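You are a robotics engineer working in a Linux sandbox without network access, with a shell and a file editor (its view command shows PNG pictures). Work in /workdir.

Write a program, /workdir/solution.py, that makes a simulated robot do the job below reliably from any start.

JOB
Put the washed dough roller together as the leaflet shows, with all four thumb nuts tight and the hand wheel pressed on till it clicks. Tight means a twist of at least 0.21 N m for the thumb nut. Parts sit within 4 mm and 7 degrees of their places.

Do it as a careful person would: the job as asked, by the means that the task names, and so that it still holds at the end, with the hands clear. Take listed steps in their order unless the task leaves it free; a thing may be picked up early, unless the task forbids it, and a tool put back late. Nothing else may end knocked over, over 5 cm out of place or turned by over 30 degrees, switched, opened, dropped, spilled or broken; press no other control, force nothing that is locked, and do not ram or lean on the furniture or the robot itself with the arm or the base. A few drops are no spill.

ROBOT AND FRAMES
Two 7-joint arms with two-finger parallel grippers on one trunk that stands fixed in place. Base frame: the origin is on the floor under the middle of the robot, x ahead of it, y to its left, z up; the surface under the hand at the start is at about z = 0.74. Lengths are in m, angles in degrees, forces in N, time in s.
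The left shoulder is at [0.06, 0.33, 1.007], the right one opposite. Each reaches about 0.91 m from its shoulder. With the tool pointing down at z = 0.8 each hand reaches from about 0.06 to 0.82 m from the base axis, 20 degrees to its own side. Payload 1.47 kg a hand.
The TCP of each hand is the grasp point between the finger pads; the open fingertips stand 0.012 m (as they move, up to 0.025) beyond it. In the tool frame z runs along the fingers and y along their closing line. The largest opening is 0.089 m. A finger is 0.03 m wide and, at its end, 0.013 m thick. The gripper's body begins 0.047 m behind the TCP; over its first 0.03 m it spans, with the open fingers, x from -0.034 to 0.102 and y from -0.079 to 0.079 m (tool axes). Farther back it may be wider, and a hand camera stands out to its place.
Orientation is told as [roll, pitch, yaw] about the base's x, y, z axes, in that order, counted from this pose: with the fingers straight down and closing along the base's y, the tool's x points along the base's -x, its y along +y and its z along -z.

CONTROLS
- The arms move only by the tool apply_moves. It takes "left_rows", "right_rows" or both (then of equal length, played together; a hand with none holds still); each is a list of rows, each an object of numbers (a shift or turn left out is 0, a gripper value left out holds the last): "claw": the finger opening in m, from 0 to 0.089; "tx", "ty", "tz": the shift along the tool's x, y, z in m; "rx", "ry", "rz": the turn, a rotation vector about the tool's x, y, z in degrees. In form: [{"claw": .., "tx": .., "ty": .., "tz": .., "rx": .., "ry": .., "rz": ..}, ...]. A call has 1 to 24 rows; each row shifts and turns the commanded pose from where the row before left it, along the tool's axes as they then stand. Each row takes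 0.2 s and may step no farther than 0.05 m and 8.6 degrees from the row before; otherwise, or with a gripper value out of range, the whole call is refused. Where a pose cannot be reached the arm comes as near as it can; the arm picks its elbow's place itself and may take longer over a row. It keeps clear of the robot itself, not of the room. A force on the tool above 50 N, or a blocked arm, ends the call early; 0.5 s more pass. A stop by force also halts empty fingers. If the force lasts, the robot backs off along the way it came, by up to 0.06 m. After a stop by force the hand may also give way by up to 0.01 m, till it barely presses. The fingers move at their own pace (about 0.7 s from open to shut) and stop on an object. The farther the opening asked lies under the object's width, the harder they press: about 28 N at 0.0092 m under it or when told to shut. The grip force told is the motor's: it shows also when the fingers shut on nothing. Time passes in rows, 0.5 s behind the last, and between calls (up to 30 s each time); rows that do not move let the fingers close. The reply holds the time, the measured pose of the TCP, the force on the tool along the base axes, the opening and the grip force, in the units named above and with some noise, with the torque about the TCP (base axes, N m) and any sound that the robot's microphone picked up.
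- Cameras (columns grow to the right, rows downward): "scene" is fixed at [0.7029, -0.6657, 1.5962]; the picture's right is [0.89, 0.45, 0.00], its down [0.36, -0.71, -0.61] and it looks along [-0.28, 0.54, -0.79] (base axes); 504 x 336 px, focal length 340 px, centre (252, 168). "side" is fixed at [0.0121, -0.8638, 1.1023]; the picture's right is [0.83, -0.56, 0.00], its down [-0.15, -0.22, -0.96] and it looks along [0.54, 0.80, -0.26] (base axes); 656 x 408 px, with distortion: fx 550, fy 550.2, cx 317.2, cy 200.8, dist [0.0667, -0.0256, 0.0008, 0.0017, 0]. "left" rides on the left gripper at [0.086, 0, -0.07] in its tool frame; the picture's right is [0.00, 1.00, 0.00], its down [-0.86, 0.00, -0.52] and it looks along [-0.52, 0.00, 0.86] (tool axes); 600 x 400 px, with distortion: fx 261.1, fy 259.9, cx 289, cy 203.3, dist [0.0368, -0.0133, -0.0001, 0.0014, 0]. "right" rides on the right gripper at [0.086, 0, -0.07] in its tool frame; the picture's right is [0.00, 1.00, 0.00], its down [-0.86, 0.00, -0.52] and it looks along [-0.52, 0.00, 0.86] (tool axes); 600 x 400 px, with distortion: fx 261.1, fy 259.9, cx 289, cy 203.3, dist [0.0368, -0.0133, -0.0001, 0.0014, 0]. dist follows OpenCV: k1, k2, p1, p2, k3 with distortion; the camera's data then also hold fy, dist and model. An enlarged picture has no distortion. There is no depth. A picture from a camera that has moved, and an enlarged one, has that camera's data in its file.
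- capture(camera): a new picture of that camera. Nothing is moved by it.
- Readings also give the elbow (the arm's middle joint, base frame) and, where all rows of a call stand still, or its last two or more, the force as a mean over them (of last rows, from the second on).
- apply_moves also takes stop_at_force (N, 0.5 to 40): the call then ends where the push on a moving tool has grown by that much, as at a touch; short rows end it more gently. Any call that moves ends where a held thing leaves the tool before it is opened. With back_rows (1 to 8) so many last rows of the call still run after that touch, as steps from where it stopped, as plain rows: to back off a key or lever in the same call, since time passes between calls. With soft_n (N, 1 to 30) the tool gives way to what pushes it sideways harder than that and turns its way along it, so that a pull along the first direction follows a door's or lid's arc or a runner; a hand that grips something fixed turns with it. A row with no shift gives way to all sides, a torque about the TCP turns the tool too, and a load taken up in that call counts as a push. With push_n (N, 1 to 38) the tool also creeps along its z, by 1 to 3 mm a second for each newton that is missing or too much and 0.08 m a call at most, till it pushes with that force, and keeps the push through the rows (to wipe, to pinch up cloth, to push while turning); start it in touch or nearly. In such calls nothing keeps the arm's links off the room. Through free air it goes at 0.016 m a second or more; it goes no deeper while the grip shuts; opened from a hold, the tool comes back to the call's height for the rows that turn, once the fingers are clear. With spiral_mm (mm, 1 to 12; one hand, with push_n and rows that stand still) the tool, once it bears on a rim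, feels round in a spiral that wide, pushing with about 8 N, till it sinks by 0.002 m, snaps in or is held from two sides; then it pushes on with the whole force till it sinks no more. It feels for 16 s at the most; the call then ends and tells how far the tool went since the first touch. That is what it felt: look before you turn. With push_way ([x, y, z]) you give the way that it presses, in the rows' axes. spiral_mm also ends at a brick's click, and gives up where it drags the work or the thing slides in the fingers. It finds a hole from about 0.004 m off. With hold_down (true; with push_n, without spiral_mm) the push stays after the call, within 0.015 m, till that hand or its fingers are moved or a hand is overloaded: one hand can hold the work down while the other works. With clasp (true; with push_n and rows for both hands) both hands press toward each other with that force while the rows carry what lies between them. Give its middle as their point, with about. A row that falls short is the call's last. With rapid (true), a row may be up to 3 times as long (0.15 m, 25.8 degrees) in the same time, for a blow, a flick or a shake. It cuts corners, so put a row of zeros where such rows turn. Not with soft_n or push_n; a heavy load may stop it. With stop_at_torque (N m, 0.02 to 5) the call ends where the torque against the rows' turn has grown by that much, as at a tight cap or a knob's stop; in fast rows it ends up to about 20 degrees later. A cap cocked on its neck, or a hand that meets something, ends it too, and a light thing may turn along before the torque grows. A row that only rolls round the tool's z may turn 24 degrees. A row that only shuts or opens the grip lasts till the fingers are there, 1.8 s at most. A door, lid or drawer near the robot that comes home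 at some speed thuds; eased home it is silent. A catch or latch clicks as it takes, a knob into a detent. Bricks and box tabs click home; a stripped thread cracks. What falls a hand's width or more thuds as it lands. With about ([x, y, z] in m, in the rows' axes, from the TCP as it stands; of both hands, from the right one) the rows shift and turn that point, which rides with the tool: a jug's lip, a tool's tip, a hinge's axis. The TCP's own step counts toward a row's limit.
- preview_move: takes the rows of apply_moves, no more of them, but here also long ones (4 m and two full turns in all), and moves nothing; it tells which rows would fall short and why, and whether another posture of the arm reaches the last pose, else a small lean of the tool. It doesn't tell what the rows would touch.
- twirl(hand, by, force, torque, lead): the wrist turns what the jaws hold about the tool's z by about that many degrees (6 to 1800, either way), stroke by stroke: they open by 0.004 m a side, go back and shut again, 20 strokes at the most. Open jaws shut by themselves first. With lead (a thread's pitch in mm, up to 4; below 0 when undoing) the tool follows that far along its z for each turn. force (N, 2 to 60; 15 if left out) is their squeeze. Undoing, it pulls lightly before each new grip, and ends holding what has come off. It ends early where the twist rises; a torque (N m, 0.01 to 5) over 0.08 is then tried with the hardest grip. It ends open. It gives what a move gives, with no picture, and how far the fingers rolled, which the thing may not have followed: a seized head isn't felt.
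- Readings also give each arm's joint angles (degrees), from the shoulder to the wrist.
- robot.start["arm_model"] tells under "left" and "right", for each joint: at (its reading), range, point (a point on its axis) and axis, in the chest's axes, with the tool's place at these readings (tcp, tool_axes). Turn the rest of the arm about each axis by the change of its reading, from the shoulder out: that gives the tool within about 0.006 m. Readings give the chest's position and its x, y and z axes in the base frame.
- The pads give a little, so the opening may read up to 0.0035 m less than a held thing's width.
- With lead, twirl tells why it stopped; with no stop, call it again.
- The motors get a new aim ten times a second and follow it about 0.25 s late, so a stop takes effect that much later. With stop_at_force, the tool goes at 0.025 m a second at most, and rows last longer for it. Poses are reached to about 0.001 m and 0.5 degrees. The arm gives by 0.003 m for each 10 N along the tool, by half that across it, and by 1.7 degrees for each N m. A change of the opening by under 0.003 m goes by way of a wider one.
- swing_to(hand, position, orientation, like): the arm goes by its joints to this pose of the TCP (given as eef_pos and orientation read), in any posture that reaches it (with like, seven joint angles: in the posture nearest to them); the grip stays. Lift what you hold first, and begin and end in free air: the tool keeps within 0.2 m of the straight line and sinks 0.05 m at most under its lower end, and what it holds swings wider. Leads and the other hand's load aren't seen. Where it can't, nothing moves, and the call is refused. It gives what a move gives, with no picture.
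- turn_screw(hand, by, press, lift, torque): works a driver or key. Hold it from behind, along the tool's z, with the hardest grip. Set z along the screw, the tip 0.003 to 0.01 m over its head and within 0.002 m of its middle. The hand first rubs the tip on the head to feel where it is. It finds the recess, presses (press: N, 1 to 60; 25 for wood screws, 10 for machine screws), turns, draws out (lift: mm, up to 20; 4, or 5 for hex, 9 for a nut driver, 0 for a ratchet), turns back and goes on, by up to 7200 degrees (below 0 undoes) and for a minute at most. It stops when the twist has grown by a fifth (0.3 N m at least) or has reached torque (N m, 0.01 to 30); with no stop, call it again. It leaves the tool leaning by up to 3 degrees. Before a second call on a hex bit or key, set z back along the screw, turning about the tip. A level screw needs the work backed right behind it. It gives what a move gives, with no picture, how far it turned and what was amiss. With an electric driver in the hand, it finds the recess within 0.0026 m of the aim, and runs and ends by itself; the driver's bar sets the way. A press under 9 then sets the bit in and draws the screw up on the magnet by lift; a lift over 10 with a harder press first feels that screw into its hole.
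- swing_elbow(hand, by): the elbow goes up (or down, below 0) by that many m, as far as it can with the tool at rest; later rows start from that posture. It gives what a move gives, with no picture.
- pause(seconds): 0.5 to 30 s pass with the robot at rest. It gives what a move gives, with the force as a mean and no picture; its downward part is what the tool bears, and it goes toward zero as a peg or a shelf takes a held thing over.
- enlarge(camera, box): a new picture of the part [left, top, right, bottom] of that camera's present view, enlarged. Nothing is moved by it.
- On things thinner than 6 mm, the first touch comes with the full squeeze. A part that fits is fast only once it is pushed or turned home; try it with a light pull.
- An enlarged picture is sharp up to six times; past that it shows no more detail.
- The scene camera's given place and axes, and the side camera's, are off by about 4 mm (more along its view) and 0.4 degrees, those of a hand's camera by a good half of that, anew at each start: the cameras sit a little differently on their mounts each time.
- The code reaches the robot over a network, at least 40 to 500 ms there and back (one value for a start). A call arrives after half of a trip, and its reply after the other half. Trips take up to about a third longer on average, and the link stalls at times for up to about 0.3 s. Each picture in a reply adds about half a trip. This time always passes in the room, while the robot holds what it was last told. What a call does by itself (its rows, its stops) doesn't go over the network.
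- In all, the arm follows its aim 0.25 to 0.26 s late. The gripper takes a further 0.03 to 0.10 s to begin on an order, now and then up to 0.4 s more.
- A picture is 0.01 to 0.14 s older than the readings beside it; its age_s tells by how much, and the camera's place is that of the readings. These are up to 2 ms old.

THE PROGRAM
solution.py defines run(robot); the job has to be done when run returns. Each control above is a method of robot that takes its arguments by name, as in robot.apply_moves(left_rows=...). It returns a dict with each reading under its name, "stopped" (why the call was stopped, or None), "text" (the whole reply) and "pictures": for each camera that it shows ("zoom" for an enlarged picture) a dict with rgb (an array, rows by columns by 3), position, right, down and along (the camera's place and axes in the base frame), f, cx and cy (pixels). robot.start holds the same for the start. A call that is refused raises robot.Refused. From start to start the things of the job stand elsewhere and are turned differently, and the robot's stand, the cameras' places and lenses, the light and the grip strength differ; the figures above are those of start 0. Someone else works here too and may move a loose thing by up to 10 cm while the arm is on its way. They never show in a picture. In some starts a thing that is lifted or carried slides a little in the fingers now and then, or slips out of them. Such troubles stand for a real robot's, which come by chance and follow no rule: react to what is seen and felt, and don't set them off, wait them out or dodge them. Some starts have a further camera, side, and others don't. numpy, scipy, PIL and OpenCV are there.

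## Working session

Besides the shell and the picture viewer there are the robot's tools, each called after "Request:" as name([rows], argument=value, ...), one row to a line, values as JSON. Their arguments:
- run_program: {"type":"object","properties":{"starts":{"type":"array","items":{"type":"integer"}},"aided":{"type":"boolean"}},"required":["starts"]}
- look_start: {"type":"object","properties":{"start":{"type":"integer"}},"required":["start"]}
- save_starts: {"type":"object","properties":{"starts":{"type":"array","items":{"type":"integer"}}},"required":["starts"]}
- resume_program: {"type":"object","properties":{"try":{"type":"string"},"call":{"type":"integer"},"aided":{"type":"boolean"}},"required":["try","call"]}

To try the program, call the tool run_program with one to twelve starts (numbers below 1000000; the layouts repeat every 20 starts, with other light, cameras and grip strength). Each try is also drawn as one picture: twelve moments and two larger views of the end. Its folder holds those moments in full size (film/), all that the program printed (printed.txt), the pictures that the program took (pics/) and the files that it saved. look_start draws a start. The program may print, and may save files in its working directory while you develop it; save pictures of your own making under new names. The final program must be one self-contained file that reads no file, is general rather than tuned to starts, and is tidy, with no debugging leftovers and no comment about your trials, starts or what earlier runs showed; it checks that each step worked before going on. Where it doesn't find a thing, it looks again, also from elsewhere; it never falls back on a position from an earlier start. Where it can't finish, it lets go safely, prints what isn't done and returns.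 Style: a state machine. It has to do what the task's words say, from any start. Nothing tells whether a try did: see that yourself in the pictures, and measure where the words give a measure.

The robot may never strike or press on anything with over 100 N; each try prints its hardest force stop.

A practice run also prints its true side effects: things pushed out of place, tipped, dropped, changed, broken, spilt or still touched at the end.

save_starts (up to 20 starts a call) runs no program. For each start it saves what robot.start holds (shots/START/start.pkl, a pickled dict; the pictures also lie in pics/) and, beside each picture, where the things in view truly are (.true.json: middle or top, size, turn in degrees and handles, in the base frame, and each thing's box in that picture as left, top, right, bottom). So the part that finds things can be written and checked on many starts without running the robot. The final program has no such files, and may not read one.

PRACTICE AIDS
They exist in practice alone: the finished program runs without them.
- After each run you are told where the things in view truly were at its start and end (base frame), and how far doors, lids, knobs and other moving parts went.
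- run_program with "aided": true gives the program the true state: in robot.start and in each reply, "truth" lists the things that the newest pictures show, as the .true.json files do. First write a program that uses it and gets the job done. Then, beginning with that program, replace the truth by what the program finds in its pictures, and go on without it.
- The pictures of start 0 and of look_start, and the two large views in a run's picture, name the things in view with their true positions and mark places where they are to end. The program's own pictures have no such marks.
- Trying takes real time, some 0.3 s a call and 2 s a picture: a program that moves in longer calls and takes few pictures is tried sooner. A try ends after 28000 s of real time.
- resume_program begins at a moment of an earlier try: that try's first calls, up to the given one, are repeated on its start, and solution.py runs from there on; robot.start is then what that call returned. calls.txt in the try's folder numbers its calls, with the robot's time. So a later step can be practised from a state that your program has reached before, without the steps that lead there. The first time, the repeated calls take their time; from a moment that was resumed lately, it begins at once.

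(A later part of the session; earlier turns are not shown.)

```bash
cd /workdir; cat src/50_job.py
```

```text
# ------------------------------------------------------------------ the job

class State(enum.Enum):
    """Each state is carried out by the method of Assembly that bears its name."""
    SURVEY = "find the base and the parts"
    CHOOSE = "choose the next part and look at it closely"
    PLAN = "choose the hand, the grip and the seat"
    CLEAR = "move a neighbour out of the part's way"
    PICK = "take the part"
    CARRY = "bring it before its seat"
    INSERT = "slide it in"
    TIGHTEN = "run a nut down and tighten it"
    PRESS = "press the wheel on"
    RELEASE = "let go"
    CHECK = "see that the part sits right"
    SET_DOWN = "put the part on the table"
    RECOVER = "get clear after trouble"
    FINISH = "take the hands away"
    END = "return"


# Rounds of survey views for the left arm: the point looked at (x, and y from the base), yaw, tilt.
# The right arm's are their mirror images.
SURVEYS = [
    [(0.50, 0.32, 90, -10), (0.52, 0.28, 190, -10), (0.50, 0.0, 270, 0), (0.47, 0.0, 150, 5), (0.58, 0.0, 30, 15)],
    [(0.62, 0.36, 80, 8), (0.42, 0.38, 150, -8), (0.40, 0.12, 240, -5), (0.56, 0.02, 200, -5), (0.66, 0.14, 50, 12)],
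    [(0.44, 0.44, 100, 0), (0.64, 0.30, 200, -12), (0.62, 0.18, 285, 10), (0.42, -0.05, 220, 5), (0.48, 0.12, 60, -5)],
]
# Where, in mm from the aim, one try after the other feels for a part's way in.
PROBES = [(0, 0)] * 3 + [(1.5, 0), (-1.5, 0), (0, 1.5), (0, -1.5), (2, 2), (-2, -2), (2, -2), (-2, 2)]
MOST_TROUBLES = 10  # for one part; setting it down to change the grip counts as one
STROKE, NUT_TORQUE = 300, 0.30
WHEEL_HOME_PUSH, MOST_WHEEL_PUSH = 4, 17


class Assembly:
    """The state machine that works through the leaflet."""

    def __init__(self, robot):
        self.robot, self.scene = robot, Scene()
        self.arms = [Arm(robot, side) for side in ("left", "right")]
        self.arm, self.todo = self.arms[0], list(LEAFLET)
        self.part = self.plan_made = self.grip = self.goal = self.aim = None
        self.close_views, self.surveys, self.troubles = [], 0, 0
        self.left_at = None  # how far short of its seat the part was left, while that is still to be checked
        self.fast = False

    def run(self):
        state = State.SURVEY
        while state is not State.END:
            try:
                state = getattr(self, state.name.lower())()
            except (Trouble, self.robot.Refused) as trouble:
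                print(f"Trouble in trying to {state.value}: {trouble}")
                state = self.after_trouble(state, trouble)
        for name, count in collections.Counter(step.kind.name for step in self.todo).items():
            print(f"Not done: {count} x {name}")
        if not self.todo:
            print("The dough roller is put together.")

    def after_trouble(self, state, trouble):
        self.troubles += 1
        if state is State.FINISH or self.troubles > MOST_TROUBLES + 3:
            return State.END
        if isinstance(trouble, Dropped):
            self.part.at, self.grip = self.arm.now @ inverse(self.grip.at), None
            offset = self.part.at[:3, 3] - self.goal.at[:3, 3]
            if self.goal.step and np.linalg.norm(np.cross(offset, self.out())) < 0.03:
                self.left_at = min(offset @ self.out(), self.goal.step.entry)
        if isinstance(trouble, Dropped) or state in (State.PICK, State.CHECK):
            self.scene.mishap = self.part
        if self.left_at is not None:
            self.grip = None
        return State.SET_DOWN if self.grip and state is not State.SET_DOWN else State.RECOVER

    # -------------------------------------------------------------- moves and looks that the states share

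    def home(self, arm):
        middle = self.scene.base.at[1, 3] if self.scene.base else 0.0
        place = pose((0.24, min(middle + 0.45, 0.5) if arm.sign > 0 else -0.5, 1.08))
        return upright_tool(place[:3, 3], arm.bearing(place) + 180 + np.clip(arm.roll, -60, 60))

    def work_with(self, arm):
        """Takes the other hand out of this one's way."""
        for other in self.arms:
            if other is not arm and apart(other.now, self.home(other))[0] > 0.12:
                self.cross(other, self.home(other))
        self.arm = arm

    def travel(self, arm, goal, claw=None):
        self.work_with(arm)
        self.cross(arm, goal, claw)

    def cross(self, arm, goal, claw=None):
        """Takes the hand up, across and down to the goal; on the way the fingers go to the opening `claw`."""
        raised, over = self.scene.relief().route(arm, goal, self.moving_points(arm, claw))
        stopped = raised is not arm.now and arm.move(*arm.line(arm.now, raised))
        self.check_hold()
        stopped = stopped or arm.swing(over)
        self.check_hold()
        if over is not goal:
            stopped = stopped or arm.move(*arm.line(arm.now, goal), claw=claw)
            self.check_hold()
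        if stopped or (np.array(apart(arm.now, goal)) > (0.012, 5)).any():
            arm.shunned.append(goal)
            raise Trouble(f"the {arm.side} hand did not get there ({stopped or 'out of reach'})")
        if claw and abs(arm.width - claw) > 0.0012:
            arm.fingers(claw)

    def moving_points(self, arm, claw=None):
        """Points, in the tool frame, all over the hand and what it holds."""
        load = [carry(inverse(self.grip.at), self.part.kind.shape.points)] if self.grip else []
        return np.vstack([*hand_skin(hand_at(arm.width), hand_at(claw or arm.width)), *load])[::2]

    def check_hold(self):
        if self.grip and self.arm.width < self.grip.width - 0.0045:
            raise Dropped(f"the {self.part.kind.name} has left the fingers")

    def nearest_arms(self, place, lead=0.0):
        """The arms by their distance from the place; the one at work counts as so much nearer."""
        return sorted(self.arms, key=lambda arm: np.linalg.norm(place - arm.shoulder) - lead * (arm is self.arm))

    def look_at(self, thing, count, avoid=()):
        """Close views of a thing, by the hand at work unless the other one is much nearer."""
        views = []
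        for arm in self.nearest_arms(thing.middle, 0.15):
            for tool in vantages(arm, thing, self.scene, count - len(views), [*avoid, *views]):
                with contextlib.suppress(Trouble):
                    self.travel(arm, tool)
                    views.append(arm.camera.take(thing.surroundings(0.025)))
        if not views:
            raise Trouble(f"there is no good look at the {thing.kind.name}")
        return views

    def out(self):
        return self.scene.base.at[:3, :3] @ self.goal.step.out if self.goal.step else Z

    def short_of(self, tool):
        return (self.arm.now[:3, 3] - tool[:3, 3]) @ self.out()

    # -------------------------------------------------------------- finding

    def look_round(self, middle):
        """The next round of survey views."""
        outlooks, self.surveys, views = SURVEYS[self.surveys % len(SURVEYS)], self.surveys + 1, []
        for arm in sorted(self.arms, key=lambda arm: arm is not self.arm):
            for x, y, yaw, tilt in outlooks:
                point = np.array([x, middle + arm.sign * y, TABLE])
                tool = arm.pulled_in(looking_at(point, arm.sign * yaw, 0.40, tilt))
                if has_room(arm, tool, self.scene.relief()):
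                    with contextlib.suppress(Trouble):
                        self.travel(arm, tool, claw=WIDEST)
                        views.append(arm.camera.take())
        if not views:
            raise Trouble("neither hand gets a look at the table")
        return views

    def survey(self):
        scene, first = self.scene, [arm.camera.first for arm in self.arms]
        views = [] if self.surveys else first
        for _ in range(2):
            views = views + self.look_round(scene.base.at[1, 3] if scene.base else red_middle(first))
            scene.read(views, collections.Counter(step.kind for step in self.todo))
            if len(scene.loose) == len(self.todo) and all(thing.exact or thing.kind.patch for thing in scene.loose):
                break
        scene.loose.sort(key=lambda thing: np.linalg.norm(thing.middle - scene.base.middle))
        if not scene.fitted:
            self.choose_wheel_side()
        return State.CHOOSE

    def choose_wheel_side(self):
        """The base is the same both ways round: the wheel goes to the end where it is easier to press on."""
        scene, costs = self.scene, []
        wheels = [thing for thing in scene.loose if thing.kind is WHEEL] or [scene.base]
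        nearest = self.nearest_arms(wheels[0].middle)[0]
        scene.fitted = LEAFLET[:-1]
        planner = Planner(self.arms, scene, Thing(WHEEL, UPRIGHT))
        scene.fitted = []
        for same in BASE.symmetries:
            seat = seat_of(LEAFLET[-1], Thing(BASE, scene.base.at @ same))
            costs.append(min(grip.cost + planner.stance(arm, seat, grip, RELEASE_ROOM).cost + 5 * (arm is not nearest)
                             for grip in WHEEL.grips for arm in self.arms))
        scene.base.at = scene.base.at @ BASE.symmetries[np.argmin(costs)]

    def inspect(self, thing):
        """Finds out how a part lies; returns the close views of it, or none if it is not there."""
        self.scene.blanks.append(thing.middle)
        views = self.look_at(thing, 2)
        found = self.scene.orient(thing, views)
        if found.support < 0.42 or found.weakest < 0.2:
            return []
        self.scene.blanks.pop()
        thing.at, thing.exact = found.at, True
        return views

    def choose(self):
        if not self.todo or self.troubles > MOST_TROUBLES:
            return State.FINISH
        kind = self.todo[0].kind
        self.part = next((thing for thing in self.scene.loose if thing.kind is kind), None)
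        if not self.part:
            raise Trouble(f"no {kind.name} is to be seen")
        for other in self.scene.neighbours(self.part):
            if not other.exact:
                self.inspect(other)
        unsure = kind.patch or self.troubles or not self.part.exact
        self.close_views = self.inspect(self.part) if unsure else []
        if unsure and not self.close_views:
            raise Trouble(f"the {kind.name} is not where it was seen")
        return State.PLAN

    def adopt_plan(self, seats):
        """Takes on the best plan that the robot confirms, if there is one; with no seats, one for a lay-by."""
        for _ in range(8):
            planner = Planner(self.arms, self.scene, self.part)
            plan = planner.plan(on_table(self.part.at), seats or planner.lay_bys(), seats and self.left_at is None)
            if not plan.arm:
                break
            take, put = plan.pick.tool, planner.stance(plan.arm, plan.goal, plan.grip, RELEASE_ROOM).tool
            self.work_with(plan.arm)
            if plan.arm.can_reach(take, put):
                self.plan_made, self.goal = plan, plan.goal
                return True
            plan.arm.shunned.append(put if plan.arm.can_reach(take) else take)
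        return False

    def plan(self):
        alike = [step for step in self.todo if step.kind is self.part.kind]
        steps = alike if self.left_at is None else [self.goal.step]
        if self.adopt_plan([seat_of(step, self.scene.base) for step in steps]):
            return State.PICK
        if self.left_at is not None:
            raise Trouble(f"there is no way to take the {self.part.kind.name} again")
        return State.CLEAR

    def clear(self):
        name, self.close_views = self.part.kind.name, []
        for self.part in self.scene.neighbours(self.part):
            if self.part.exact and self.adopt_plan([]):
                return State.PICK
        raise Trouble(f"there is no way to bring the {name} to its seat")

    # -------------------------------------------------------------- handling

    def pick(self):
        plan, part, scene = self.plan_made, self.part, self.scene
        arm, grip, shape = plan.arm, plan.grip, part.kind.shape
        back = way_off(plan.pick.tool)
        self.travel(arm, moved(plan.pick.tool, 0.055 * back), claw=plan.pick.opening)
        view, others, lever = arm.camera.take(), scene.bodies(part), part.at[:3, 3] - part.middle
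        shifts, degrees = (0.0012, 3) if self.close_views else ((0.002, 0.002, 0.0005), (0.3, 0.3, 1.5))
        loose = freedom(shifts, degrees, lever=lever)
        found = fit(shape, part.at, [view, *self.close_views], others, loose)
        if fit(shape, found.at, [view], others, 0.4 * loose, wide=False).support < 0.2:
            raise Trouble(f"the {part.kind.name} is no longer there")
        tool, part.at = found.at @ inverse(part.at) @ plan.pick.tool, found.at
        stopped = arm.move(moved(tool, 0.05 * back), moved(tool, 0.008 * back), step=0.01, stop_at_force=5)
        stopped = stopped or arm.move(tool, step=0.0025, stop_at_force=5)
        if stopped and apart(arm.now, tool)[0] > 0.005:
            arm.shunned.append(tool)
            scene.bumps.append(tool)
            raise Trouble(f"the fingers met something on their way to the {part.kind.name}")
        if not stopped:
            arm.settle(tool, 0.001)
        off = (inverse(tool) @ arm.now)[:3, 3] * (1, 0, 1)
        arm.fingers(0)
        if abs(arm.width - grip.width) > 0.004:
            arm.fingers(plan.pick.opening)
            raise Trouble(f"the fingers did not close on the {part.kind.name} as they should")
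        self.grip = Grip(inverse(part.at) @ tool @ pose(off), grip.width)
        scene.loose.remove(part)
        if self.left_at is not None:
            self.take_aim(staying=True)
            return State.PRESS if part.kind is WHEEL else State.INSERT
        aside = Relief(scene.fitted_bodies(scene.base.at)).way_out(shape, part.at)
        if aside.any():
            arm.move(moved(arm.now, 0.002 * Z), moved(arm.now, 0.002 * Z + aside), step=0.004, stop_at_force=8)
        arm.move(moved(arm.now, 0.025 * Z), step=0.007)
        self.check_hold()
        return State.CARRY if self.goal.step else State.SET_DOWN

    def take_aim(self, staying=False):
        """Works out how the hand must stand at the goal, with the part as it now lies in the fingers."""
        if self.goal.step:
            self.goal = seat_of(self.goal.step, self.scene.base)
        planner = Planner(self.arms, self.scene, self.part, held=True, staying=staying)
        self.aim = planner.stance(self.arm, self.goal, self.grip, RELEASE_ROOM)
        if self.aim.tool is None:
            raise Trouble(f"the {self.part.kind.name} cannot be brought home in this grip")

    def measure(self):
        """One look shows how the part lies in the fingers, and that the base has stayed where it was."""
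        view, shape, base = self.arm.camera.take(), self.part.kind.shape, self.scene.base
        start = view.tool @ inverse(self.grip.at)
        lever, across = start[:3, 3] - carry(view.tool, 0.015 * Z), view.tool[:3, 1]
        crosswise = unit(np.cross(across, carry(start, self.part.kind.core) - view.eye[:3, 3]))
        axes = np.array([crosswise, across, np.cross(crosswise, across)]).T
        narrow = freedom((0.001, 0.0002, 0.0004), (0.2, 1, 0.2), axes, lever)
        wide = freedom((0.007, 0.0003, 0.005), (0.5, 10, 0.5), axes, lever)
        held = steady_or_shifted(shape, start, [view], [], narrow, wide)
        pads = view.tool @ shift(z=0.015)
        far_off = best_of(fit(shape, pads @ shift(x) @ turn(Y, degrees) @ inverse(pads) @ start, [view], [], wide)
                          for x in (-0.03, -0.015, 0, 0.015, 0.03) for degrees in (-40, -20, 0, 20, 40))
        if far_off.support > max(0.55, 1.2 * held.support + 0.03):
            held = far_off
        if held.support < 0.3:
            raise Trouble(f"it is not clear how the {self.part.kind.name} lies in the fingers")
        self.grip = Grip(inverse(held.at) @ view.tool, self.grip.width)
        found = steady_or_shifted(BASE.shape, base.at, [view], self.scene.bodies()[1:] + [(shape, held.at)],
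                                  freedom((0.0003, 0.0003, 0.0001), (0, 0, 0.1)), Scene.BASE_FREEDOM)
        if found.count > 30 and found.support < 0.15:
            raise Trouble("the base is no longer where it was")
        if found.support > 0.5 and (np.array(apart(found.at, base.at)) > (0.0015, 1)).any():
            base.at = found.at

    def carry(self):
        """Keeps the part low for as long as the way is free, so that it has no long fall if it slips."""
        self.take_aim()
        low = self.scene.relief().last_low(self.arm, self.aim.tool, self.moving_points(self.arm))
        if np.linalg.norm((low - self.arm.now)[:2, 3]) > 0.05 and self.arm.strain(low) < np.inf:
            self.travel(self.arm, low)
        for _ in range(3):
            self.travel(self.arm, moved(self.aim.tool, self.goal.waiting))
            self.measure()
            self.take_aim(staying=True)
            if (np.array(apart(self.arm.now, moved(self.aim.tool, self.goal.waiting))) < (0.006, 4)).all():
                return State.INSERT
        raise Trouble(f"the {self.part.kind.name} keeps shifting in the fingers")

    def push(self, seat, force):
        """Moves in toward the seat till the force grows by that much; slowly where a touch is to be expected."""
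        step, depths = self.goal.step, [self.short_of(seat)]
        end = step.short - 0.004 * step.out[2]
        while depths[-1] > end:
            near = min(abs(depths[-1] - step.entry), abs(depths[-1] - step.short)) < 0.012
            depths.append(max(depths[-1] - (0.002 if near else 0.008), end))
        self.arm.move(*(moved(seat, depth * self.out()) for depth in depths[1:] or [end]), stop_at_force=force)
        self.check_hold()

    def insert(self):
        arm, step, out = self.arm, self.goal.step, self.out()
        across, arm.heard, self.fast = self.scene.base.at[:3, 1], "", False
        for first, second in PROBES:
            seat = moved(self.aim.tool, 0.001 * (first * across + second * np.cross(out, across)))
            mouth = moved(seat, (step.entry + 0.004) * out)
            stopped = arm.move(moved(seat, self.goal.waiting) if self.short_of(mouth) > 0.02 else mouth, mouth,
                               step=0.01, stop_at_force=5)
            self.check_hold()
            if stopped:
                raise Trouble(f"the {step.kind.name} met something on the way to its seat")
            self.left_at = None
            arm.settle(mouth, along=out)
            self.push(seat, 5)
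            if self.short_of(seat) < max(step.entry - 0.008, step.short + 0.003) and self.work_in(seat):
                self.left_at = step.short
                return {NUT: State.TIGHTEN, WHEEL: State.PRESS}.get(step.kind, State.RELEASE)
            if not self.draw_out(seat, np.clip(arm.force @ out, 0, 25) + 12):
                return State.RELEASE
            if step.kind is WHEEL:  # low down, the machine hides it from the camera
                arm.move(moved(arm.now, self.goal.waiting[2] * Z), step=0.02)
                self.check_hold()
            self.measure()
            self.take_aim(staying=True)
        raise Trouble(f"the {step.kind.name} does not go in")

    def work_in(self, seat):
        """Eases a part that has begun to go in but binds, giving way to what pushes it sideways."""
        arm, out = self.arm, self.out()
        for force in (7, 10, 13, 16):
            if self.short_of(seat) < self.goal.step.short + 0.0025:
                return True
            sideways = arm.force - (arm.force @ out) * out
            seat = moved(seat, np.clip(0.0003 * sideways, -0.001, 0.001))
            arm.move(moved(seat, (self.short_of(seat) + 0.003) * out))
            self.push(seat, force)
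        return self.short_of(seat) < self.goal.step.short + 0.0025

    def tighten(self):
        """Runs the nut down stroke by stroke, with the hand upright over the rod, then twists it tight."""
        arm, seat = self.arm, self.goal.at
        down = (seat @ NUT.grips[0].at)[:3, 3]

        def centred():
            return upright_tool(down + self.left_at * Z, lean_and_yaw(arm.now)[1])

        if not self.grip or (np.array(apart(arm.now, centred())) > (0.0025, 2.5)).any():
            if self.grip:
                self.let_go()
            arm = self.nearest_arms(down, 0.1)[0]
            start = upright_tool(down + self.left_at * Z, arm.bearing(seat) + 180 + 130)
            self.travel(arm, moved(start, 0.04 * Z), claw=0.044)
            if arm.move(start, step=0.01, stop_at_force=5):
                raise Trouble("the fingers met something on their way to the nut")
            arm.settle(start, 0.001)
        self.grip = None
        for _ in range(14):
            degrees = max(arm.roll + STROKE / 2, 10)
            count = int(degrees / 24) + 1
            sink = min(THREAD_PITCH * degrees / 360, self.left_at)
            stroke = [{"rz": degrees / count, "tz": sink / count}] * count
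            stopped = arm.play([{"claw": 0.025}] + stroke, stop_at_torque=0.12)
            if arm.width < 0.026:
                raise Trouble("the nut is not on its rod")
            if stopped:
                arm.read(self.robot.twirl(hand=arm.side, by=360, force=15, torque=NUT_TORQUE, lead=1000 * THREAD_PITCH))
                self.fast = "torque" in (arm.reply["stopped"] or "")
                if self.fast:
                    return State.RELEASE
            self.left_at -= sink
            degrees = STROKE / 2 - arm.roll
            count = int(abs(degrees) / 24) + 1
            arm.play([{"claw": 0.038}] + [{"rz": -degrees / count}] * count)
            arm.settle(centred(), 0.001)
        raise Trouble("the nut does not get tight")

    def press(self):
        """Pushes the wheel on, a millimetre at a time, till it has clicked and bears on its stop."""
        arm, out, free = self.arm, self.out(), self.arm.force
        push = 0.0
        while self.short_of(self.aim.tool) > -0.005 and push < (WHEEL_HOME_PUSH if clicked(arm) else MOST_WHEEL_PUSH):
            arm.play([dict(zip(("tx", "ty", "tz"), (-0.001 * out @ arm.now[:3, :3]).tolist()))] + [{"tx": 0.0}] * 2)
            self.check_hold()
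            push = (arm.force - free) @ out
        self.fast = clicked(arm)
        if not self.fast and self.draw_out(self.aim.tool, max(push, 0) + 6):
            raise Trouble("the wheel did not click")
        return State.RELEASE

    def draw_out(self, seat, force):
        """Takes the part back out of its way in; where it sticks, it is to be left."""
        depth, goal = self.short_of(seat), moved(seat, (self.goal.step.entry + 0.01) * self.out())
        loosened = moved(self.arm.now, 0.004 * self.out())
        stuck = self.arm.move(*self.arm.between(self.arm.now, loosened, 0.001), goal, step=0.005, stop_at_force=force)
        self.check_hold()
        self.left_at = depth if stuck else None
        return not stuck

    def let_go(self):
        """Opens the fingers just enough, and lifts the hand off."""
        arm, self.grip = self.arm, None
        if arm.width < self.aim.opening - 0.002:
            arm.fingers(self.aim.opening)
        off = moved(arm.now, 0.02 * way_off(arm.now))
        height = max(self.aim.tool[2, 3] + self.goal.waiting[2] - 0.01, off[2, 3] + 0.01)
        arm.move(*arm.between(arm.now, off, 0.005), at_height(off, height), step=0.03)

    def release(self):
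        self.let_go()
        return State.CHECK

    def check(self):
        """Looks for the part in its seat, and failing that on the way into it."""
        step, scene, part, views = self.goal.step, self.scene, self.part, []
        seat, out = scene.base.at @ step.seat, self.out()
        part.at = moved(seat, max(self.left_at, 0) * out if not self.fast else 0 * Z)
        loose = freedom((0.0015, 0.0015, 0.003), 2, seat[:3, :3], part.at[:3, 3] - part.middle)
        if part not in scene.loose:
            scene.loose.insert(0, part)
        for depths in ([0], np.arange(0, step.entry + 0.006, 0.005)):
            views += self.look_at(part, 2, views)
            found = best_of([steady_or_shifted(step.kind.shape, moved(seat, depth * out), views, scene.bodies(part),
                                               0.2 * loose, loose) for depth in depths])
            if step.kind is BAR and seen_through(BAR.shape, found.at, views, scene.fitted_bodies(scene.base.at)) > 0.3:
                found = Fit(seat)  # the top of a bare frame has the same outline
            seated = found.support > 0.3 and (np.array(apart(found.at, seat)) < (0.0035, 6)).all()
            if seated and (self.fast or step.kind not in (NUT, WHEEL)):
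                return self.tick_off(step)
        if step.kind is NUT:
            found = either_way_up(NUT.shape, found, views, scene.bodies(part))
        part.at, self.left_at, self.close_views = found.at, max((found.at[:3, 3] - seat[:3, 3]) @ out, 0), views[-2:]
        self.troubles += 1
        if found.support < 0.42 or self.troubles > MOST_TROUBLES:
            self.left_at = None
            scene.loose.remove(part)
            raise Trouble(f"the {step.kind.name} is not in its seat")
        if step.kind is NUT and part.at[2, 2] < 0:
            self.left_at = None
        elif step.kind is NUT and self.left_at < step.short + 0.003:
            scene.loose.remove(part)
            return State.TIGHTEN
        return State.PLAN

    def tick_off(self, step):
        self.scene.loose.remove(self.part)
        self.scene.fitted.append(step)
        self.todo.remove(step)
        self.troubles, self.left_at, self.fast = 0, None, False
        for arm in self.arms:
            arm.shunned = []
        return State.CHOOSE

    def set_down(self):
        """Puts the part on the planned lay-by; after trouble, back where it came from or on any lay-by."""
        arm, planned = self.arm, not self.goal.step
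        if not planned:
            planner = Planner(self.arms, self.scene, self.part, held=True)
            spots = [on_table(self.part.at)] + planner.lay_bys()
            self.goal = min(spots, key=lambda spot: planner.stance(arm, spot, self.grip, RELEASE_ROOM).cost
                            + (spot is not spots[0]))
        self.take_aim()
        self.travel(arm, moved(self.aim.tool, self.goal.waiting))
        if not arm.move(moved(self.aim.tool, 0.01 * Z), step=0.01, stop_at_force=3):
            arm.move(moved(self.aim.tool, -0.012 * Z), step=0.002, stop_at_force=3)
        self.check_hold()
        self.part.at = arm.now @ inverse(self.grip.at)
        self.scene.loose.insert(0, self.part)
        self.let_go()
        self.troubles += planned
        return State.CHOOSE if planned else State.RECOVER

    def recover(self):
        """Leaves the hands empty and raised, for a new look."""
        arm = self.arm
        if self.grip:
            arm.move(at_height(arm.now, TABLE), step=0.004, stop_at_force=3)
            arm.fingers(min(self.grip.width + 0.012, WIDEST))
            self.grip = None
        elif self.left_at is not None and arm.width < self.aim.opening - 0.002:
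            arm.fingers(self.aim.opening)
        raised = at_height(arm.now, max(TABLE + 0.27, arm.now[2, 3] + 0.01))
        arm.move(*arm.line(arm.now, arm.pulled_in(raised)), step=0.02)
        if self.troubles > MOST_TROUBLES:
            return State.FINISH
        return State.SURVEY if self.left_at is None else State.CHECK

    def finish(self):
        self.travel(self.arm, self.home(self.arm))
        return State.END


def clicked(arm):
    return "snap" in arm.heard or "click" in arm.heard


def red_middle(views):
    """About how far to the left the base's red plate lies."""
    chart = Chart(views, (0.2, -0.4), (0.8, 0.5), 0.005)
    red = cv2.blur(chart.colour(RED, TABLE + PLATE_TOP), (31, 31))
    return chart.places(np.unravel_index(red.argmax(), red.shape)[::-1])[1] if red.max() > 0.15 else 0.0


def run(robot):
    Assembly(robot).run()
```

```bash
cd /workdir; cat src/40_scene.py src/36_relief.py; cat dev/t_flipw.py dev/t_replan.py dev/t_later.py
```

```text
# ------------------------------------------------------------------ what is where

CLUTTER_HEIGHT, CLUTTER_OVERHANG = 0.05, 0.014


@dataclass(eq=False)
class Thing:
    """A part on the table; until it is `exact`, it is only roughly known and needs a close look."""
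    kind: Kind
    at: np.ndarray
    exact: bool = True

    @property
    def body(self):
        return self.kind.bulk if self.kind.patch and not self.exact else self.kind.shape, self.at

    @property
    def middle(self):
        return carry(self.at, self.kind.core)

    def surroundings(self, margin):
        return carry(self.at, box(*zip(self.kind.shape.middle - self.kind.shape.half - margin,
                                       self.kind.shape.middle + self.kind.shape.half + margin)).corners)


class Scene:
    """The base, the parts fitted to it, the loose parts, and everything else that is on the table."""
    BASE_FREEDOM = freedom((0.004, 0.004, 0.00005), (0, 0, 2.5))

    def __init__(self):
        self.base, self.fitted, self.loose = None, [], []
        self.leaflet, self.pegs, self.cradles = [], [], []
        self.blanks = []  # places where a close look showed no part
        self.bumps = []  # tool poses that the fingers could not get down to
        self.mishap = None  # the part that last went astray, where it was last known to be
        self.front, self.ground, self.reliefs = 0.2, Relief([]), {}

    def bodies(self, without=None):
        machine = [self.base.body, *self.fitted_bodies(self.base.at)] if self.base else []
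        return machine + [thing.body for thing in self.loose if thing is not without]

    def fitted_bodies(self, base_at):
        return [(step.kind.shape, base_at @ step.seat) for step in self.fitted]

    def relief(self, without=None):
        bodies = self.bodies(without)
        key = self.ground, *(at.tobytes() for _, at in bodies)
        if key not in self.reliefs:
            self.reliefs = {key: Relief(bodies, self.ground)}
        return self.reliefs[key]

    def neighbours(self, part):
        """The loose things that may be in the way of the fingers at this part, the nearest first."""
        def gap(thing):
            points = carry(inverse(thing.at) @ part.at, part.kind.shape.points)
            return min(solid.gap(points).min() for solid in thing.body[0].solids)
        return sorted((thing for thing in self.loose if thing is not part and gap(thing) < 0.03), key=gap)

    def read(self, views, wanted):
        """Finds the base, the wanted parts (a count for each kind) and the lie of the ground in the views."""
        self.find_base(views)
        self.loose = []
        self.leaflet = find_leaflet(views) or self.leaflet
        self.front = self.find_front(views)
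        hidden = [(Shape([solid]), UPRIGHT) for solid in self.leaflet]
        chart = self.chart(views, 0.003, self.bodies() + hidden, self.front - 0.04)
        for kind in wanted:
            if not kind.patch:
                self.find_large(chart, kind, wanted[kind])
        if not self.fitted:
            lying = [freedom(0.002, (0 if thing.kind.rolls else 1, 1, 2), thing.at[:3, :3]) for thing in self.loose]
            rounds = [(0, 0.001), (0, 0.0005), (0, 0.0003), (0, 0)]
            calibrate([self.base, *self.loose], [self.BASE_FREEDOM, *lying], views, rounds)
            self.pegs = self.pegs or [(FRAME_PEGS, thing.at) for thing in self.loose if thing.kind is FRAME]
        chart = self.chart(views, 0.002, self.bodies() + hidden, self.front + 0.002)
        self.map_ground(chart)
        for kind in sorted(wanted, key=lambda kind: -kind.patch):
            if kind.patch:
                self.find_small(chart, kind, wanted[kind])
        self.cradles = self.cradles or [thing.body for thing in self.loose
                                        if thing.kind in (STEEL_ROLLER, WOODEN_ROLLER, BAR, WHEEL)]

    def chart(self, views, cell, known, near):
        middle = self.base.at[1, 3]
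        return Chart(views, (near, middle - 0.68), (0.90, middle + 0.66), cell, known)

    def find_base(self, views):
        shape, found = BASE.shape, Fit(None)
        if self.base:
            found = fit(shape, self.base.at, views, self.fitted_bodies(self.base.at), self.BASE_FREEDOM)
        if found.support < 0.4:
            chart = Chart(views, (0.15, -0.45), (0.85, 0.55), 0.004)
            for guess in outline_guesses(chart, shape, standing(shape, UPRIGHT, TABLE), range(0, 180, 6), 3):
                found = best_of([found, fit(shape, guess, views, self.fitted_bodies(guess), self.BASE_FREEDOM)])
        if found.at is None:
            raise Trouble("the base is not to be seen")
        base = Thing(BASE, found.at)
        if not self.fitted:
            calibrate([base], [self.BASE_FREEDOM], views, [(0.008, 0), (0.006, 0), (0.003, 0), (0, 0.001), (0, 0.0005)])
            found = fit(shape, base.at, views, [], self.BASE_FREEDOM, wide=False)
        if found.support < 0.25:
            raise Trouble("the base is not to be seen")
        if self.base and self.base.at[:3, 0] @ base.at[:3, 0] < 0:
            base.at = base.at @ turn(Z, 180)
        self.base = base

    def find_front(self, views):
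        """The table's front edge: where the dark floor gives way to the light top."""
        middle = self.base.at[1, 3]
        chart = Chart(views, (0.12, middle - 0.35), (self.base.at[0, 3], middle + 0.35), 0.003)
        shade, weight = chart.blend(TABLE, View.shade)
        seen = weight > 0.25
        rises = (np.diff(shade.mean(2), axis=1) * (seen[:, 1:] & seen[:, :-1])).mean(0)
        return chart.places((ndimage.gaussian_filter1d(rises, 1).argmax() + 0.5, 0))[0]

    def doubt(self, place):
        return 0.3 * sum(np.linalg.norm((place - blank)[:2]) < 0.015 for blank in self.blanks)

    def clashes(self, thing):
        """Whether the thing would lie where another is known to be."""
        points = carry(thing.at, [solid.middle for solid in thing.kind.shape.solids])
        return (any(np.linalg.norm(thing.middle - other.middle) < 0.03 for other in self.loose)
                or any(solid.gap(carry(inverse(at), points)).min() < -0.001
                       for shape, at in self.fitted_bodies(self.base.at) for solid in shape.solids))

    def large_guesses(self, chart, kind, count):
        """Batches of poses to try, each with the merit that settles the search.

        First come those lying flat, then those leaning near a mishap; at last the best so far has to do.
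        """
        for rest, rise in itertools.product(kind.rests, (0.003, -0.008, 0.014)):
            yaws = range(0, 360 if kind is STEEL_ROLLER or rest is not UPRIGHT else 180, 6)
            resting = standing(kind.shape, rest, BOARD_TOP + rise)
            yield outline_guesses(chart, kind.shape, resting, yaws, count + 3), 0.44
        if self.mishap:
            near = Chart(chart.views, self.mishap.middle[:2] - 0.17, self.mishap.middle[:2] + 0.17, 0.004)
            yield leaning_guesses(near, kind, self.relief(), 24), 0.44
        yield [], -np.inf

    def find_large(self, chart, kind, count):
        def promise(found):
            return found.merit() - self.doubt(carry(found.at, kind.core))

        fits = []
        for guesses, enough in self.large_guesses(chart, kind, count):
            fits += [take_on(kind, guess, chart.views, self.bodies()) for guess in guesses]
            for found in sorted(fits, key=promise, reverse=True):
                thing = Thing(kind, found.at, exact=found.merit() > 0.33)
                likely = promise(found) > enough and found.merit() > 0.19 and found.count > 100
                if count and likely and not self.clashes(thing):
                    self.loose.append(thing)
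                    chart.hide([thing.body])
                    count -= 1
            if not count:
                return

    def find_small(self, chart, kind, count):
        """Takes the best patches on the ground; after a mishap with such a part, also those on the machine."""
        colour, core, height = kind.shape.solids[0].colour, kind.core, kind.shape.half[2]
        on_ground = patch_guesses(chart, kind, np.array([TABLE, BOARD_TOP]) + 1.2 * height, count + 9)
        guesses = [(self.ground.rested(kind.shape, pose(place - core)), score) for place, score in on_ground
                   if self.ground.lift(place[None]) < 0.01]
        if self.mishap and self.mishap.kind is kind:
            alike = [(shape, at) for shape, at in self.bodies() if shape.solids[0].colour == colour]
            near = Chart(chart.views, self.base.at[:2, 3] - 0.17, self.base.at[:2, 3] + 0.17, chart.cell,
                         alike + [thing.body for thing in self.loose])
            guesses += [(pose(place - core), score)
                        for place, score in patch_guesses(near, kind, TABLE + height + np.arange(0, 0.17, 0.004), 3)]
        for at, _ in sorted(guesses, key=lambda guess: self.doubt(carry(guess[0], core)) - guess[1]):
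            thing = Thing(kind, at, exact=False)
            if count and all(np.linalg.norm((thing.middle - other.middle)[:2]) > kind.patch for other in self.loose
                             if other.kind is kind):
                self.loose.append(thing)
                chart.hide([thing.body])
                count -= 1

    def map_ground(self, chart):
        """Maps the boards and the clutter; the room to the left of the boards is unknown and kept out of."""
        wood, weight = chart.blend(BOARD_TOP, lambda view: view.likeness(WOOD))
        boards = [cv2.boxPoints(cv2.minAreaRect(outline)) for outline in chart.patches(wood > 128, 0.07, 0.09)]
        odd = (weight > 0.25) & (wood / 255 + chart.colour(PLAIN, TABLE) + chart.colour(BLACK, TABLE) < 0.4)
        odd = cv2.fillPoly(odd.astype(np.uint8), [board.astype(np.int32) for board in boards], 0) if boards else odd
        feet = [chart.places(cv2.approxPolyDP(cv2.convexHull(outline), 1.5, True)[:, 0])
                for outline in chart.patches(odd, 0.02, 0.05)]
        clutter = [prism(foot, TABLE + CLUTTER_HEIGHT, CLUTTER_OVERHANG) for foot in feet]
        boards = [prism(chart.places(board), BOARD_TOP) for board in boards]
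        left = max([self.base.at[1, 3] + 0.40] + [board.corners[:, 1].max() for board in boards]) + 0.16
        beyond = box((0, 1.1), (left, left + 0.3), (TABLE, TABLE + 0.6))
        self.ground = Relief([(Shape([*boards, *clutter, *self.leaflet, beyond]), UPRIGHT), *self.pegs])
        chart.hide([(Shape([prism(foot, TABLE + CLUTTER_HEIGHT)]), UPRIGHT) for foot in feet])

    def orient(self, thing, views):
        """Finds out from close views how a part lies."""
        shape, core, blockers, found = thing.kind.shape, thing.kind.core, self.bodies(thing), Fit(thing.at)
        if not thing.kind.patch:
            return max((take_on(thing.kind, thing.at @ pose(pivot) @ flip @ pose(-pivot), views, blockers)
                        for pivot in (core, shape.solids[0].middle) for flip in FLIPS), key=Fit.merit)
        ground = self.relief(thing)
        for batch, degrees in zip(thing.kind.orientations, ((8, 8, 13), 15)):
            rough = []
            for turned in batch:
                start = moved(turned, thing.middle - carry(turned, core))
                start = moved(start, np.clip(ground.lift(carry(start, shape.points)), -0.006, 0.006) * Z)
                loose = freedom(0.0045, degrees, lever=-turned[:3, :3] @ core)
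                rough.append(search(shape, start, views, [], loose, most=110, draws=600))
            for start in sorted(rough, key=lambda each: -each.support)[:6]:
                loose = freedom(0.0015, 6, lever=-start.at[:3, :3] @ core)
                found = best_of([found, fit(shape, start.at, views, blockers, loose)])
            if found.support > 0.56:
                break
        return either_way_up(shape, found, views, blockers) if thing.kind is NUT else found

    def clearings(self, arms, radius):
        """The flattest open places: one for each arm and one for both."""
        relief, stride = Relief(self.cradles, self.relief()), 5
        heights = relief.heights[::stride, ::stride] * relief.UNIT + TABLE
        places = relief.LOW + np.dstack(np.mgrid[:heights.shape[0], :heights.shape[1]][::-1]) * stride * relief.CELL
        surveyed = (places[..., 0] > self.front) & (np.abs(places[..., 1] - self.base.at[1, 3]) < 0.56)
        room = sum(ndimage.distance_transform_edt((np.abs(heights - level) < 0.001) & surveyed)
                   for level in (TABLE, BOARD_TOP)) * stride * relief.CELL
        reaches = [np.linalg.norm(places - arm.shoulder[:2], axis=2) for arm in arms]
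        awkward = [np.maximum(np.abs(reach - 0.45) - 0.12, 0) for reach in reaches]
        airy = ndimage.distance_transform_edt(heights < TABLE + 0.06) * stride * relief.CELL
        far = np.linalg.norm(places - self.base.at[:2, 3], axis=2)
        scores = (np.minimum(room, radius + 0.015) + 0.3 * np.minimum(room, radius + 0.05)
                  + 0.12 * np.minimum(airy, 0.2) - 0.03 * far)
        return [places.reshape(-1, 2)[np.argmax(scores - 0.4 * cost)] for cost in (sum(awkward), *awkward)]


# ------------------------------------------------------------------ room to move in

class Relief:
    """The height of everything on the table, on a grid of 1 mm."""
    LOW, SIZE, CELL, UNIT = np.array([0.0, -0.85]), np.array([1100, 1750]), 0.001, 0.0001
    # What it costs to have something within each margin of the fingers, and of the rest of the hand.
    FINGER_SQUEEZE = (0.005, 0.3), (0.003, 0.8), (0.002, 1.2)
    BODY_SQUEEZE = (0.009, 0.8), (0.005, 1.2), (0.003, 2.0)

    def __init__(self, bodies, ground=None):
        self.heights = np.zeros(self.SIZE[::-1], np.int16) if ground is None else ground.heights.copy()
        self.grown = {0: self.heights}
        for shape, at in bodies:
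            for solid in shape.solids:
                self.add(solid, at)

    def add(self, solid, at):
        cells = np.clip((carry(at, solid.corners)[:, :2] - self.LOW) / self.CELL + 0.5, 0, self.SIZE - 1).astype(int)
        (left, near), (right, far) = cells.min(0), cells.max(0) + 1
        x = self.LOW[0] + np.arange(left, right) * self.CELL
        y = self.LOW[1] + np.arange(near, far)[:, None] * self.CELL
        top, bottom = np.inf, -np.inf
        for normal, offset in zip(solid.planes[:, :3] @ at[:3, :3].T, solid.planes[:, 3]):
            rise = normal[2] if abs(normal[2]) > 1e-6 else 1e-6
            height = (normal @ at[:3, 3] - offset - normal[0] * x - normal[1] * y) / rise
            top, bottom = (np.minimum(top, height), bottom) if rise > 0 else (top, np.maximum(bottom, height))
        window = self.heights[near:far, left:right]
        window[:] = np.maximum(window, np.where(top >= bottom, (top - TABLE) / self.UNIT + 0.5, 0))

    def under(self, points, margin=0.0):
        """For each point, the height of the highest thing within the margin, sideways, of it."""
        cells = round(margin / self.CELL)
        if cells not in self.grown:
            form = cv2.MORPH_ELLIPSE if 1 < cells < 10 else cv2.MORPH_RECT
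            self.grown[cells] = cv2.dilate(self.heights, cv2.getStructuringElement(form, (2 * cells + 1,) * 2))
        column, row = (((points[..., k] - self.LOW[k]) / self.CELL + 0.5).astype(int) for k in (0, 1))
        return TABLE + self.grown[cells].take(row * self.SIZE[0] + column, mode="clip") * self.UNIT

    def lift(self, points, margin=0.0):
        """How far the points must rise to be over all that lies within the margin of them."""
        return (self.under(points, margin) - points[:, 2]).max()

    def rested(self, shape, at):
        return moved(at, self.lift(carry(at, shape.points)) * Z)

    def way_out(self, shape, at):
        """The shortest level shift that brings a part out from under all that hangs over it."""
        points = carry(at, shape.points)
        shifts = [distance * turned[:3, 0] for distance in np.arange(0, 0.1, 0.008) for turned in turns(Z, 30)]
        return next((by for by in shifts if self.lift(points + by) < 0.012), 0 * Z)

    def tightness(self, tool, width, opening):
        """How little room the hand has at this pose as it closes on a part; infinite if it has none."""
        fingers, rest = (carry(tool, points) for points in hand_skin(hand_at(width), hand_at(opening)))
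        if self.lift(fingers, 0.001) > -0.0012 or self.lift(rest, 0.002) > -0.002:
            return np.inf
        return (sum(cost for margin, cost in self.FINGER_SQUEEZE if self.lift(fingers, margin) > -0.0012)
                + sum(cost for margin, cost in self.BODY_SQUEEZE if self.lift(rest, margin) > -margin))

    def route(self, arm, goal, points):
        """Two poses, over the hand and over the goal, between which these points of the tool clear everything."""
        height = min(arm.now[2, 3], goal[2, 3])
        while True:
            ends = [arm.pulled_in(at_height(at, height)) if height > at[2, 3] + 0.002 else at for at in (arm.now, goal)]
            way = [ends[0], *arm.line(*ends), *arm.sweep(*ends)]
            lack = max(self.lift(carry(at, points), 0.02) for at in way) + 0.02
            if lack < 0 or height >= TABLE + 0.38:
                return ends
            height = min(height + min(lack, 0.06) + 0.006, TABLE + 0.38)

    def last_low(self, arm, goal, points):
        """The farthest pose toward the goal that these points of the tool get to while they stay low."""
        last, rise = arm.now, 0.0
        for at in arm.line(arm.now, at_height(goal, arm.now[2, 3])):
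            lack = self.lift(carry(at, points), 0.03) + 0.024
            if lack > 0.06:
                break
            last, rise = at, max(rise, lack)
        return moved(last, rise * Z)


def run(robot):
    np.set_printoptions(precision=0, suppress=True, linewidth=200)
    arm = Arm(robot, "right")
    def P(p, o): return tool_pose(np.array(p) / 1000, o)
    def show(tag): print(tag, arm.now[:3, 3] * 1000, np.array(orientation_of(arm.now)), arm.angles, (arm.reply["stopped"] or "")[:60], 'short' in arm.reply['text'])
    def twist_up():
        arm.swing(P((479, -318, 1000), (0, 0, -160.5)))
        for p, o in (((479, -318, 945), (0, 0, -160.5)), ((476, -189, 873), (.2, 61.9, -148.8)), ((475, -188, 800), (-2, 62, -150.6)), ((474, -189, 931), (-2, 62, -150.6)),
                     ((438, -244, 932), (-.6, -29.9, -179.4)), ((358, -258, 983), (0, 0, -166.8))):
            g = P(p, o); arm.move(*arm.line(arm.now, g))
        show('b')
    def tryswing(goal, tag, like=None):
        like = arm.posture(goal) if like is None else like
        try:
            t = arm.reply['time_s']
            arm.read(robot.swing_to(hand="right", position=goal[:3, 3].tolist(), orientation=orientation_of(goal), like=np.array(like).tolist()))
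            show(tag); print('    want', np.array(like), round(arm.reply['time_s'] - t, 1))
        except robot.Refused as e:
            print(tag, 'refused', str(e)[:200])
    twist_up()
    for goal, tag in ((None, 'same'), (upright_tool((0.24, -0.5, 1.08), -160), 'home'), (upright_tool((0.5, -0.5, 1.1), -160), 'far'), (upright_tool((0.45, -0.33, 1.2), -160), 'high')):
        if abs(arm.angles[4]) < 90:
            g = P((450, -400, 1050), (0, 0, -120)); a = np.array(arm.posture(g)); a[4:] = 170, -a[5], wrapped(a[6] + 180)
            tryswing(g, 'flip', a)
        tryswing(arm.now if goal is None else goal, tag)
"""t_replan.py RUN surveyIndex kindprefix : planner on a recorded scene"""
__name__='x'; exec(open('/workdir/dev/t_mc.py').read())
def scene_at(run,k):
    r=Rec(run); e=[e for e in r.events if e[0]=='survey'][k]; g=[e for e in r.events if e[0]=='ground'][k]; l=[e for e in r.events if e[0]=='loose'][k]
    s=Scene(); s.ground.heights[:]=cv2.imdecode(np.frombuffer(g[1],np.uint8),-1).view(np.int16); s.front=g[2]
    s.base=Thing(BASE,e[4]); s.fitted=[LEAFLET[i] for i in e[5]]; s.loose=[Thing(KINDS[n],a,x) for n,a,x in l[1]]
    return r,s,e
if len(sys.argv)>3:
    r,s,e=scene_at(sys.argv[1],int(sys.argv[2]))
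    part=min([t for t in s.loose if t.kind.name.startswith(sys.argv[3])],key=lambda t:np.linalg.norm(t.middle-s.base.middle))
    t0=time.time(); pl=Planner(ARMS,s,part); p=pl.plan(on_table(part.at),[seat_of(st,s.base) for st in LEAFLET if st not in s.fitted and st.kind is part.kind])
    print(part.middle,part.at[:3,:3].round(2).tolist(),describe(p),p.arm and (p.arm.side,p.grip.width,p.grip.at[:3,3],p.pick.tool[:3,2],p.pick.cost),'%.1f s'%(time.time()-t0))
    im=relief_image(s.relief(),2); v=min([r.view(i) for i in e[2]],key=lambda v:np.linalg.norm(v.project(part.middle[None])[0]-v.size/2))
    sheet([np.ascontiguousarray(im[::-1,::-1].transpose(1,0,2)),overlay(v,s.bodies())],2)
"""re-read the later surveys of runs"""
exec(open('/workdir/dev/surveys.py').read())
for run in sys.argv[1:]:
    R=Rec(run); es=[e for e in R.events if e[0]=='survey']; cams={}; s=Scene()
    for k,e in enumerate(es):
        views=[R.view(i) for i in e[2]]
        for v in views: v.camera=cams.setdefault(v.camera.side,Cam(v.camera.cast,v.camera.side))
        s.fitted=[LEAFLET[i] for i in e[5]]; wanted=collections.Counter({KINDS[n]:c for n,c in e[3].items()})
        if e[4] is not None: s.base=Thing(BASE,e[4])
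        s.read(views,wanted); miss=wanted-collections.Counter(t.kind for t in s.loose)
        truth=next((f.truth for f in R.fits('find_base') if f.n==e[1]),[])
        print(run,e[1],len(views),'MISSING %s'%{k.name:n for k,n in miss.items()} if miss else '',' '.join(f"{t.kind.name[:2]}{np.linalg.norm(truth_err(t.kind,t.at,truth)):.1f}" for t in [s.base]+s.loose),flush=True)
```

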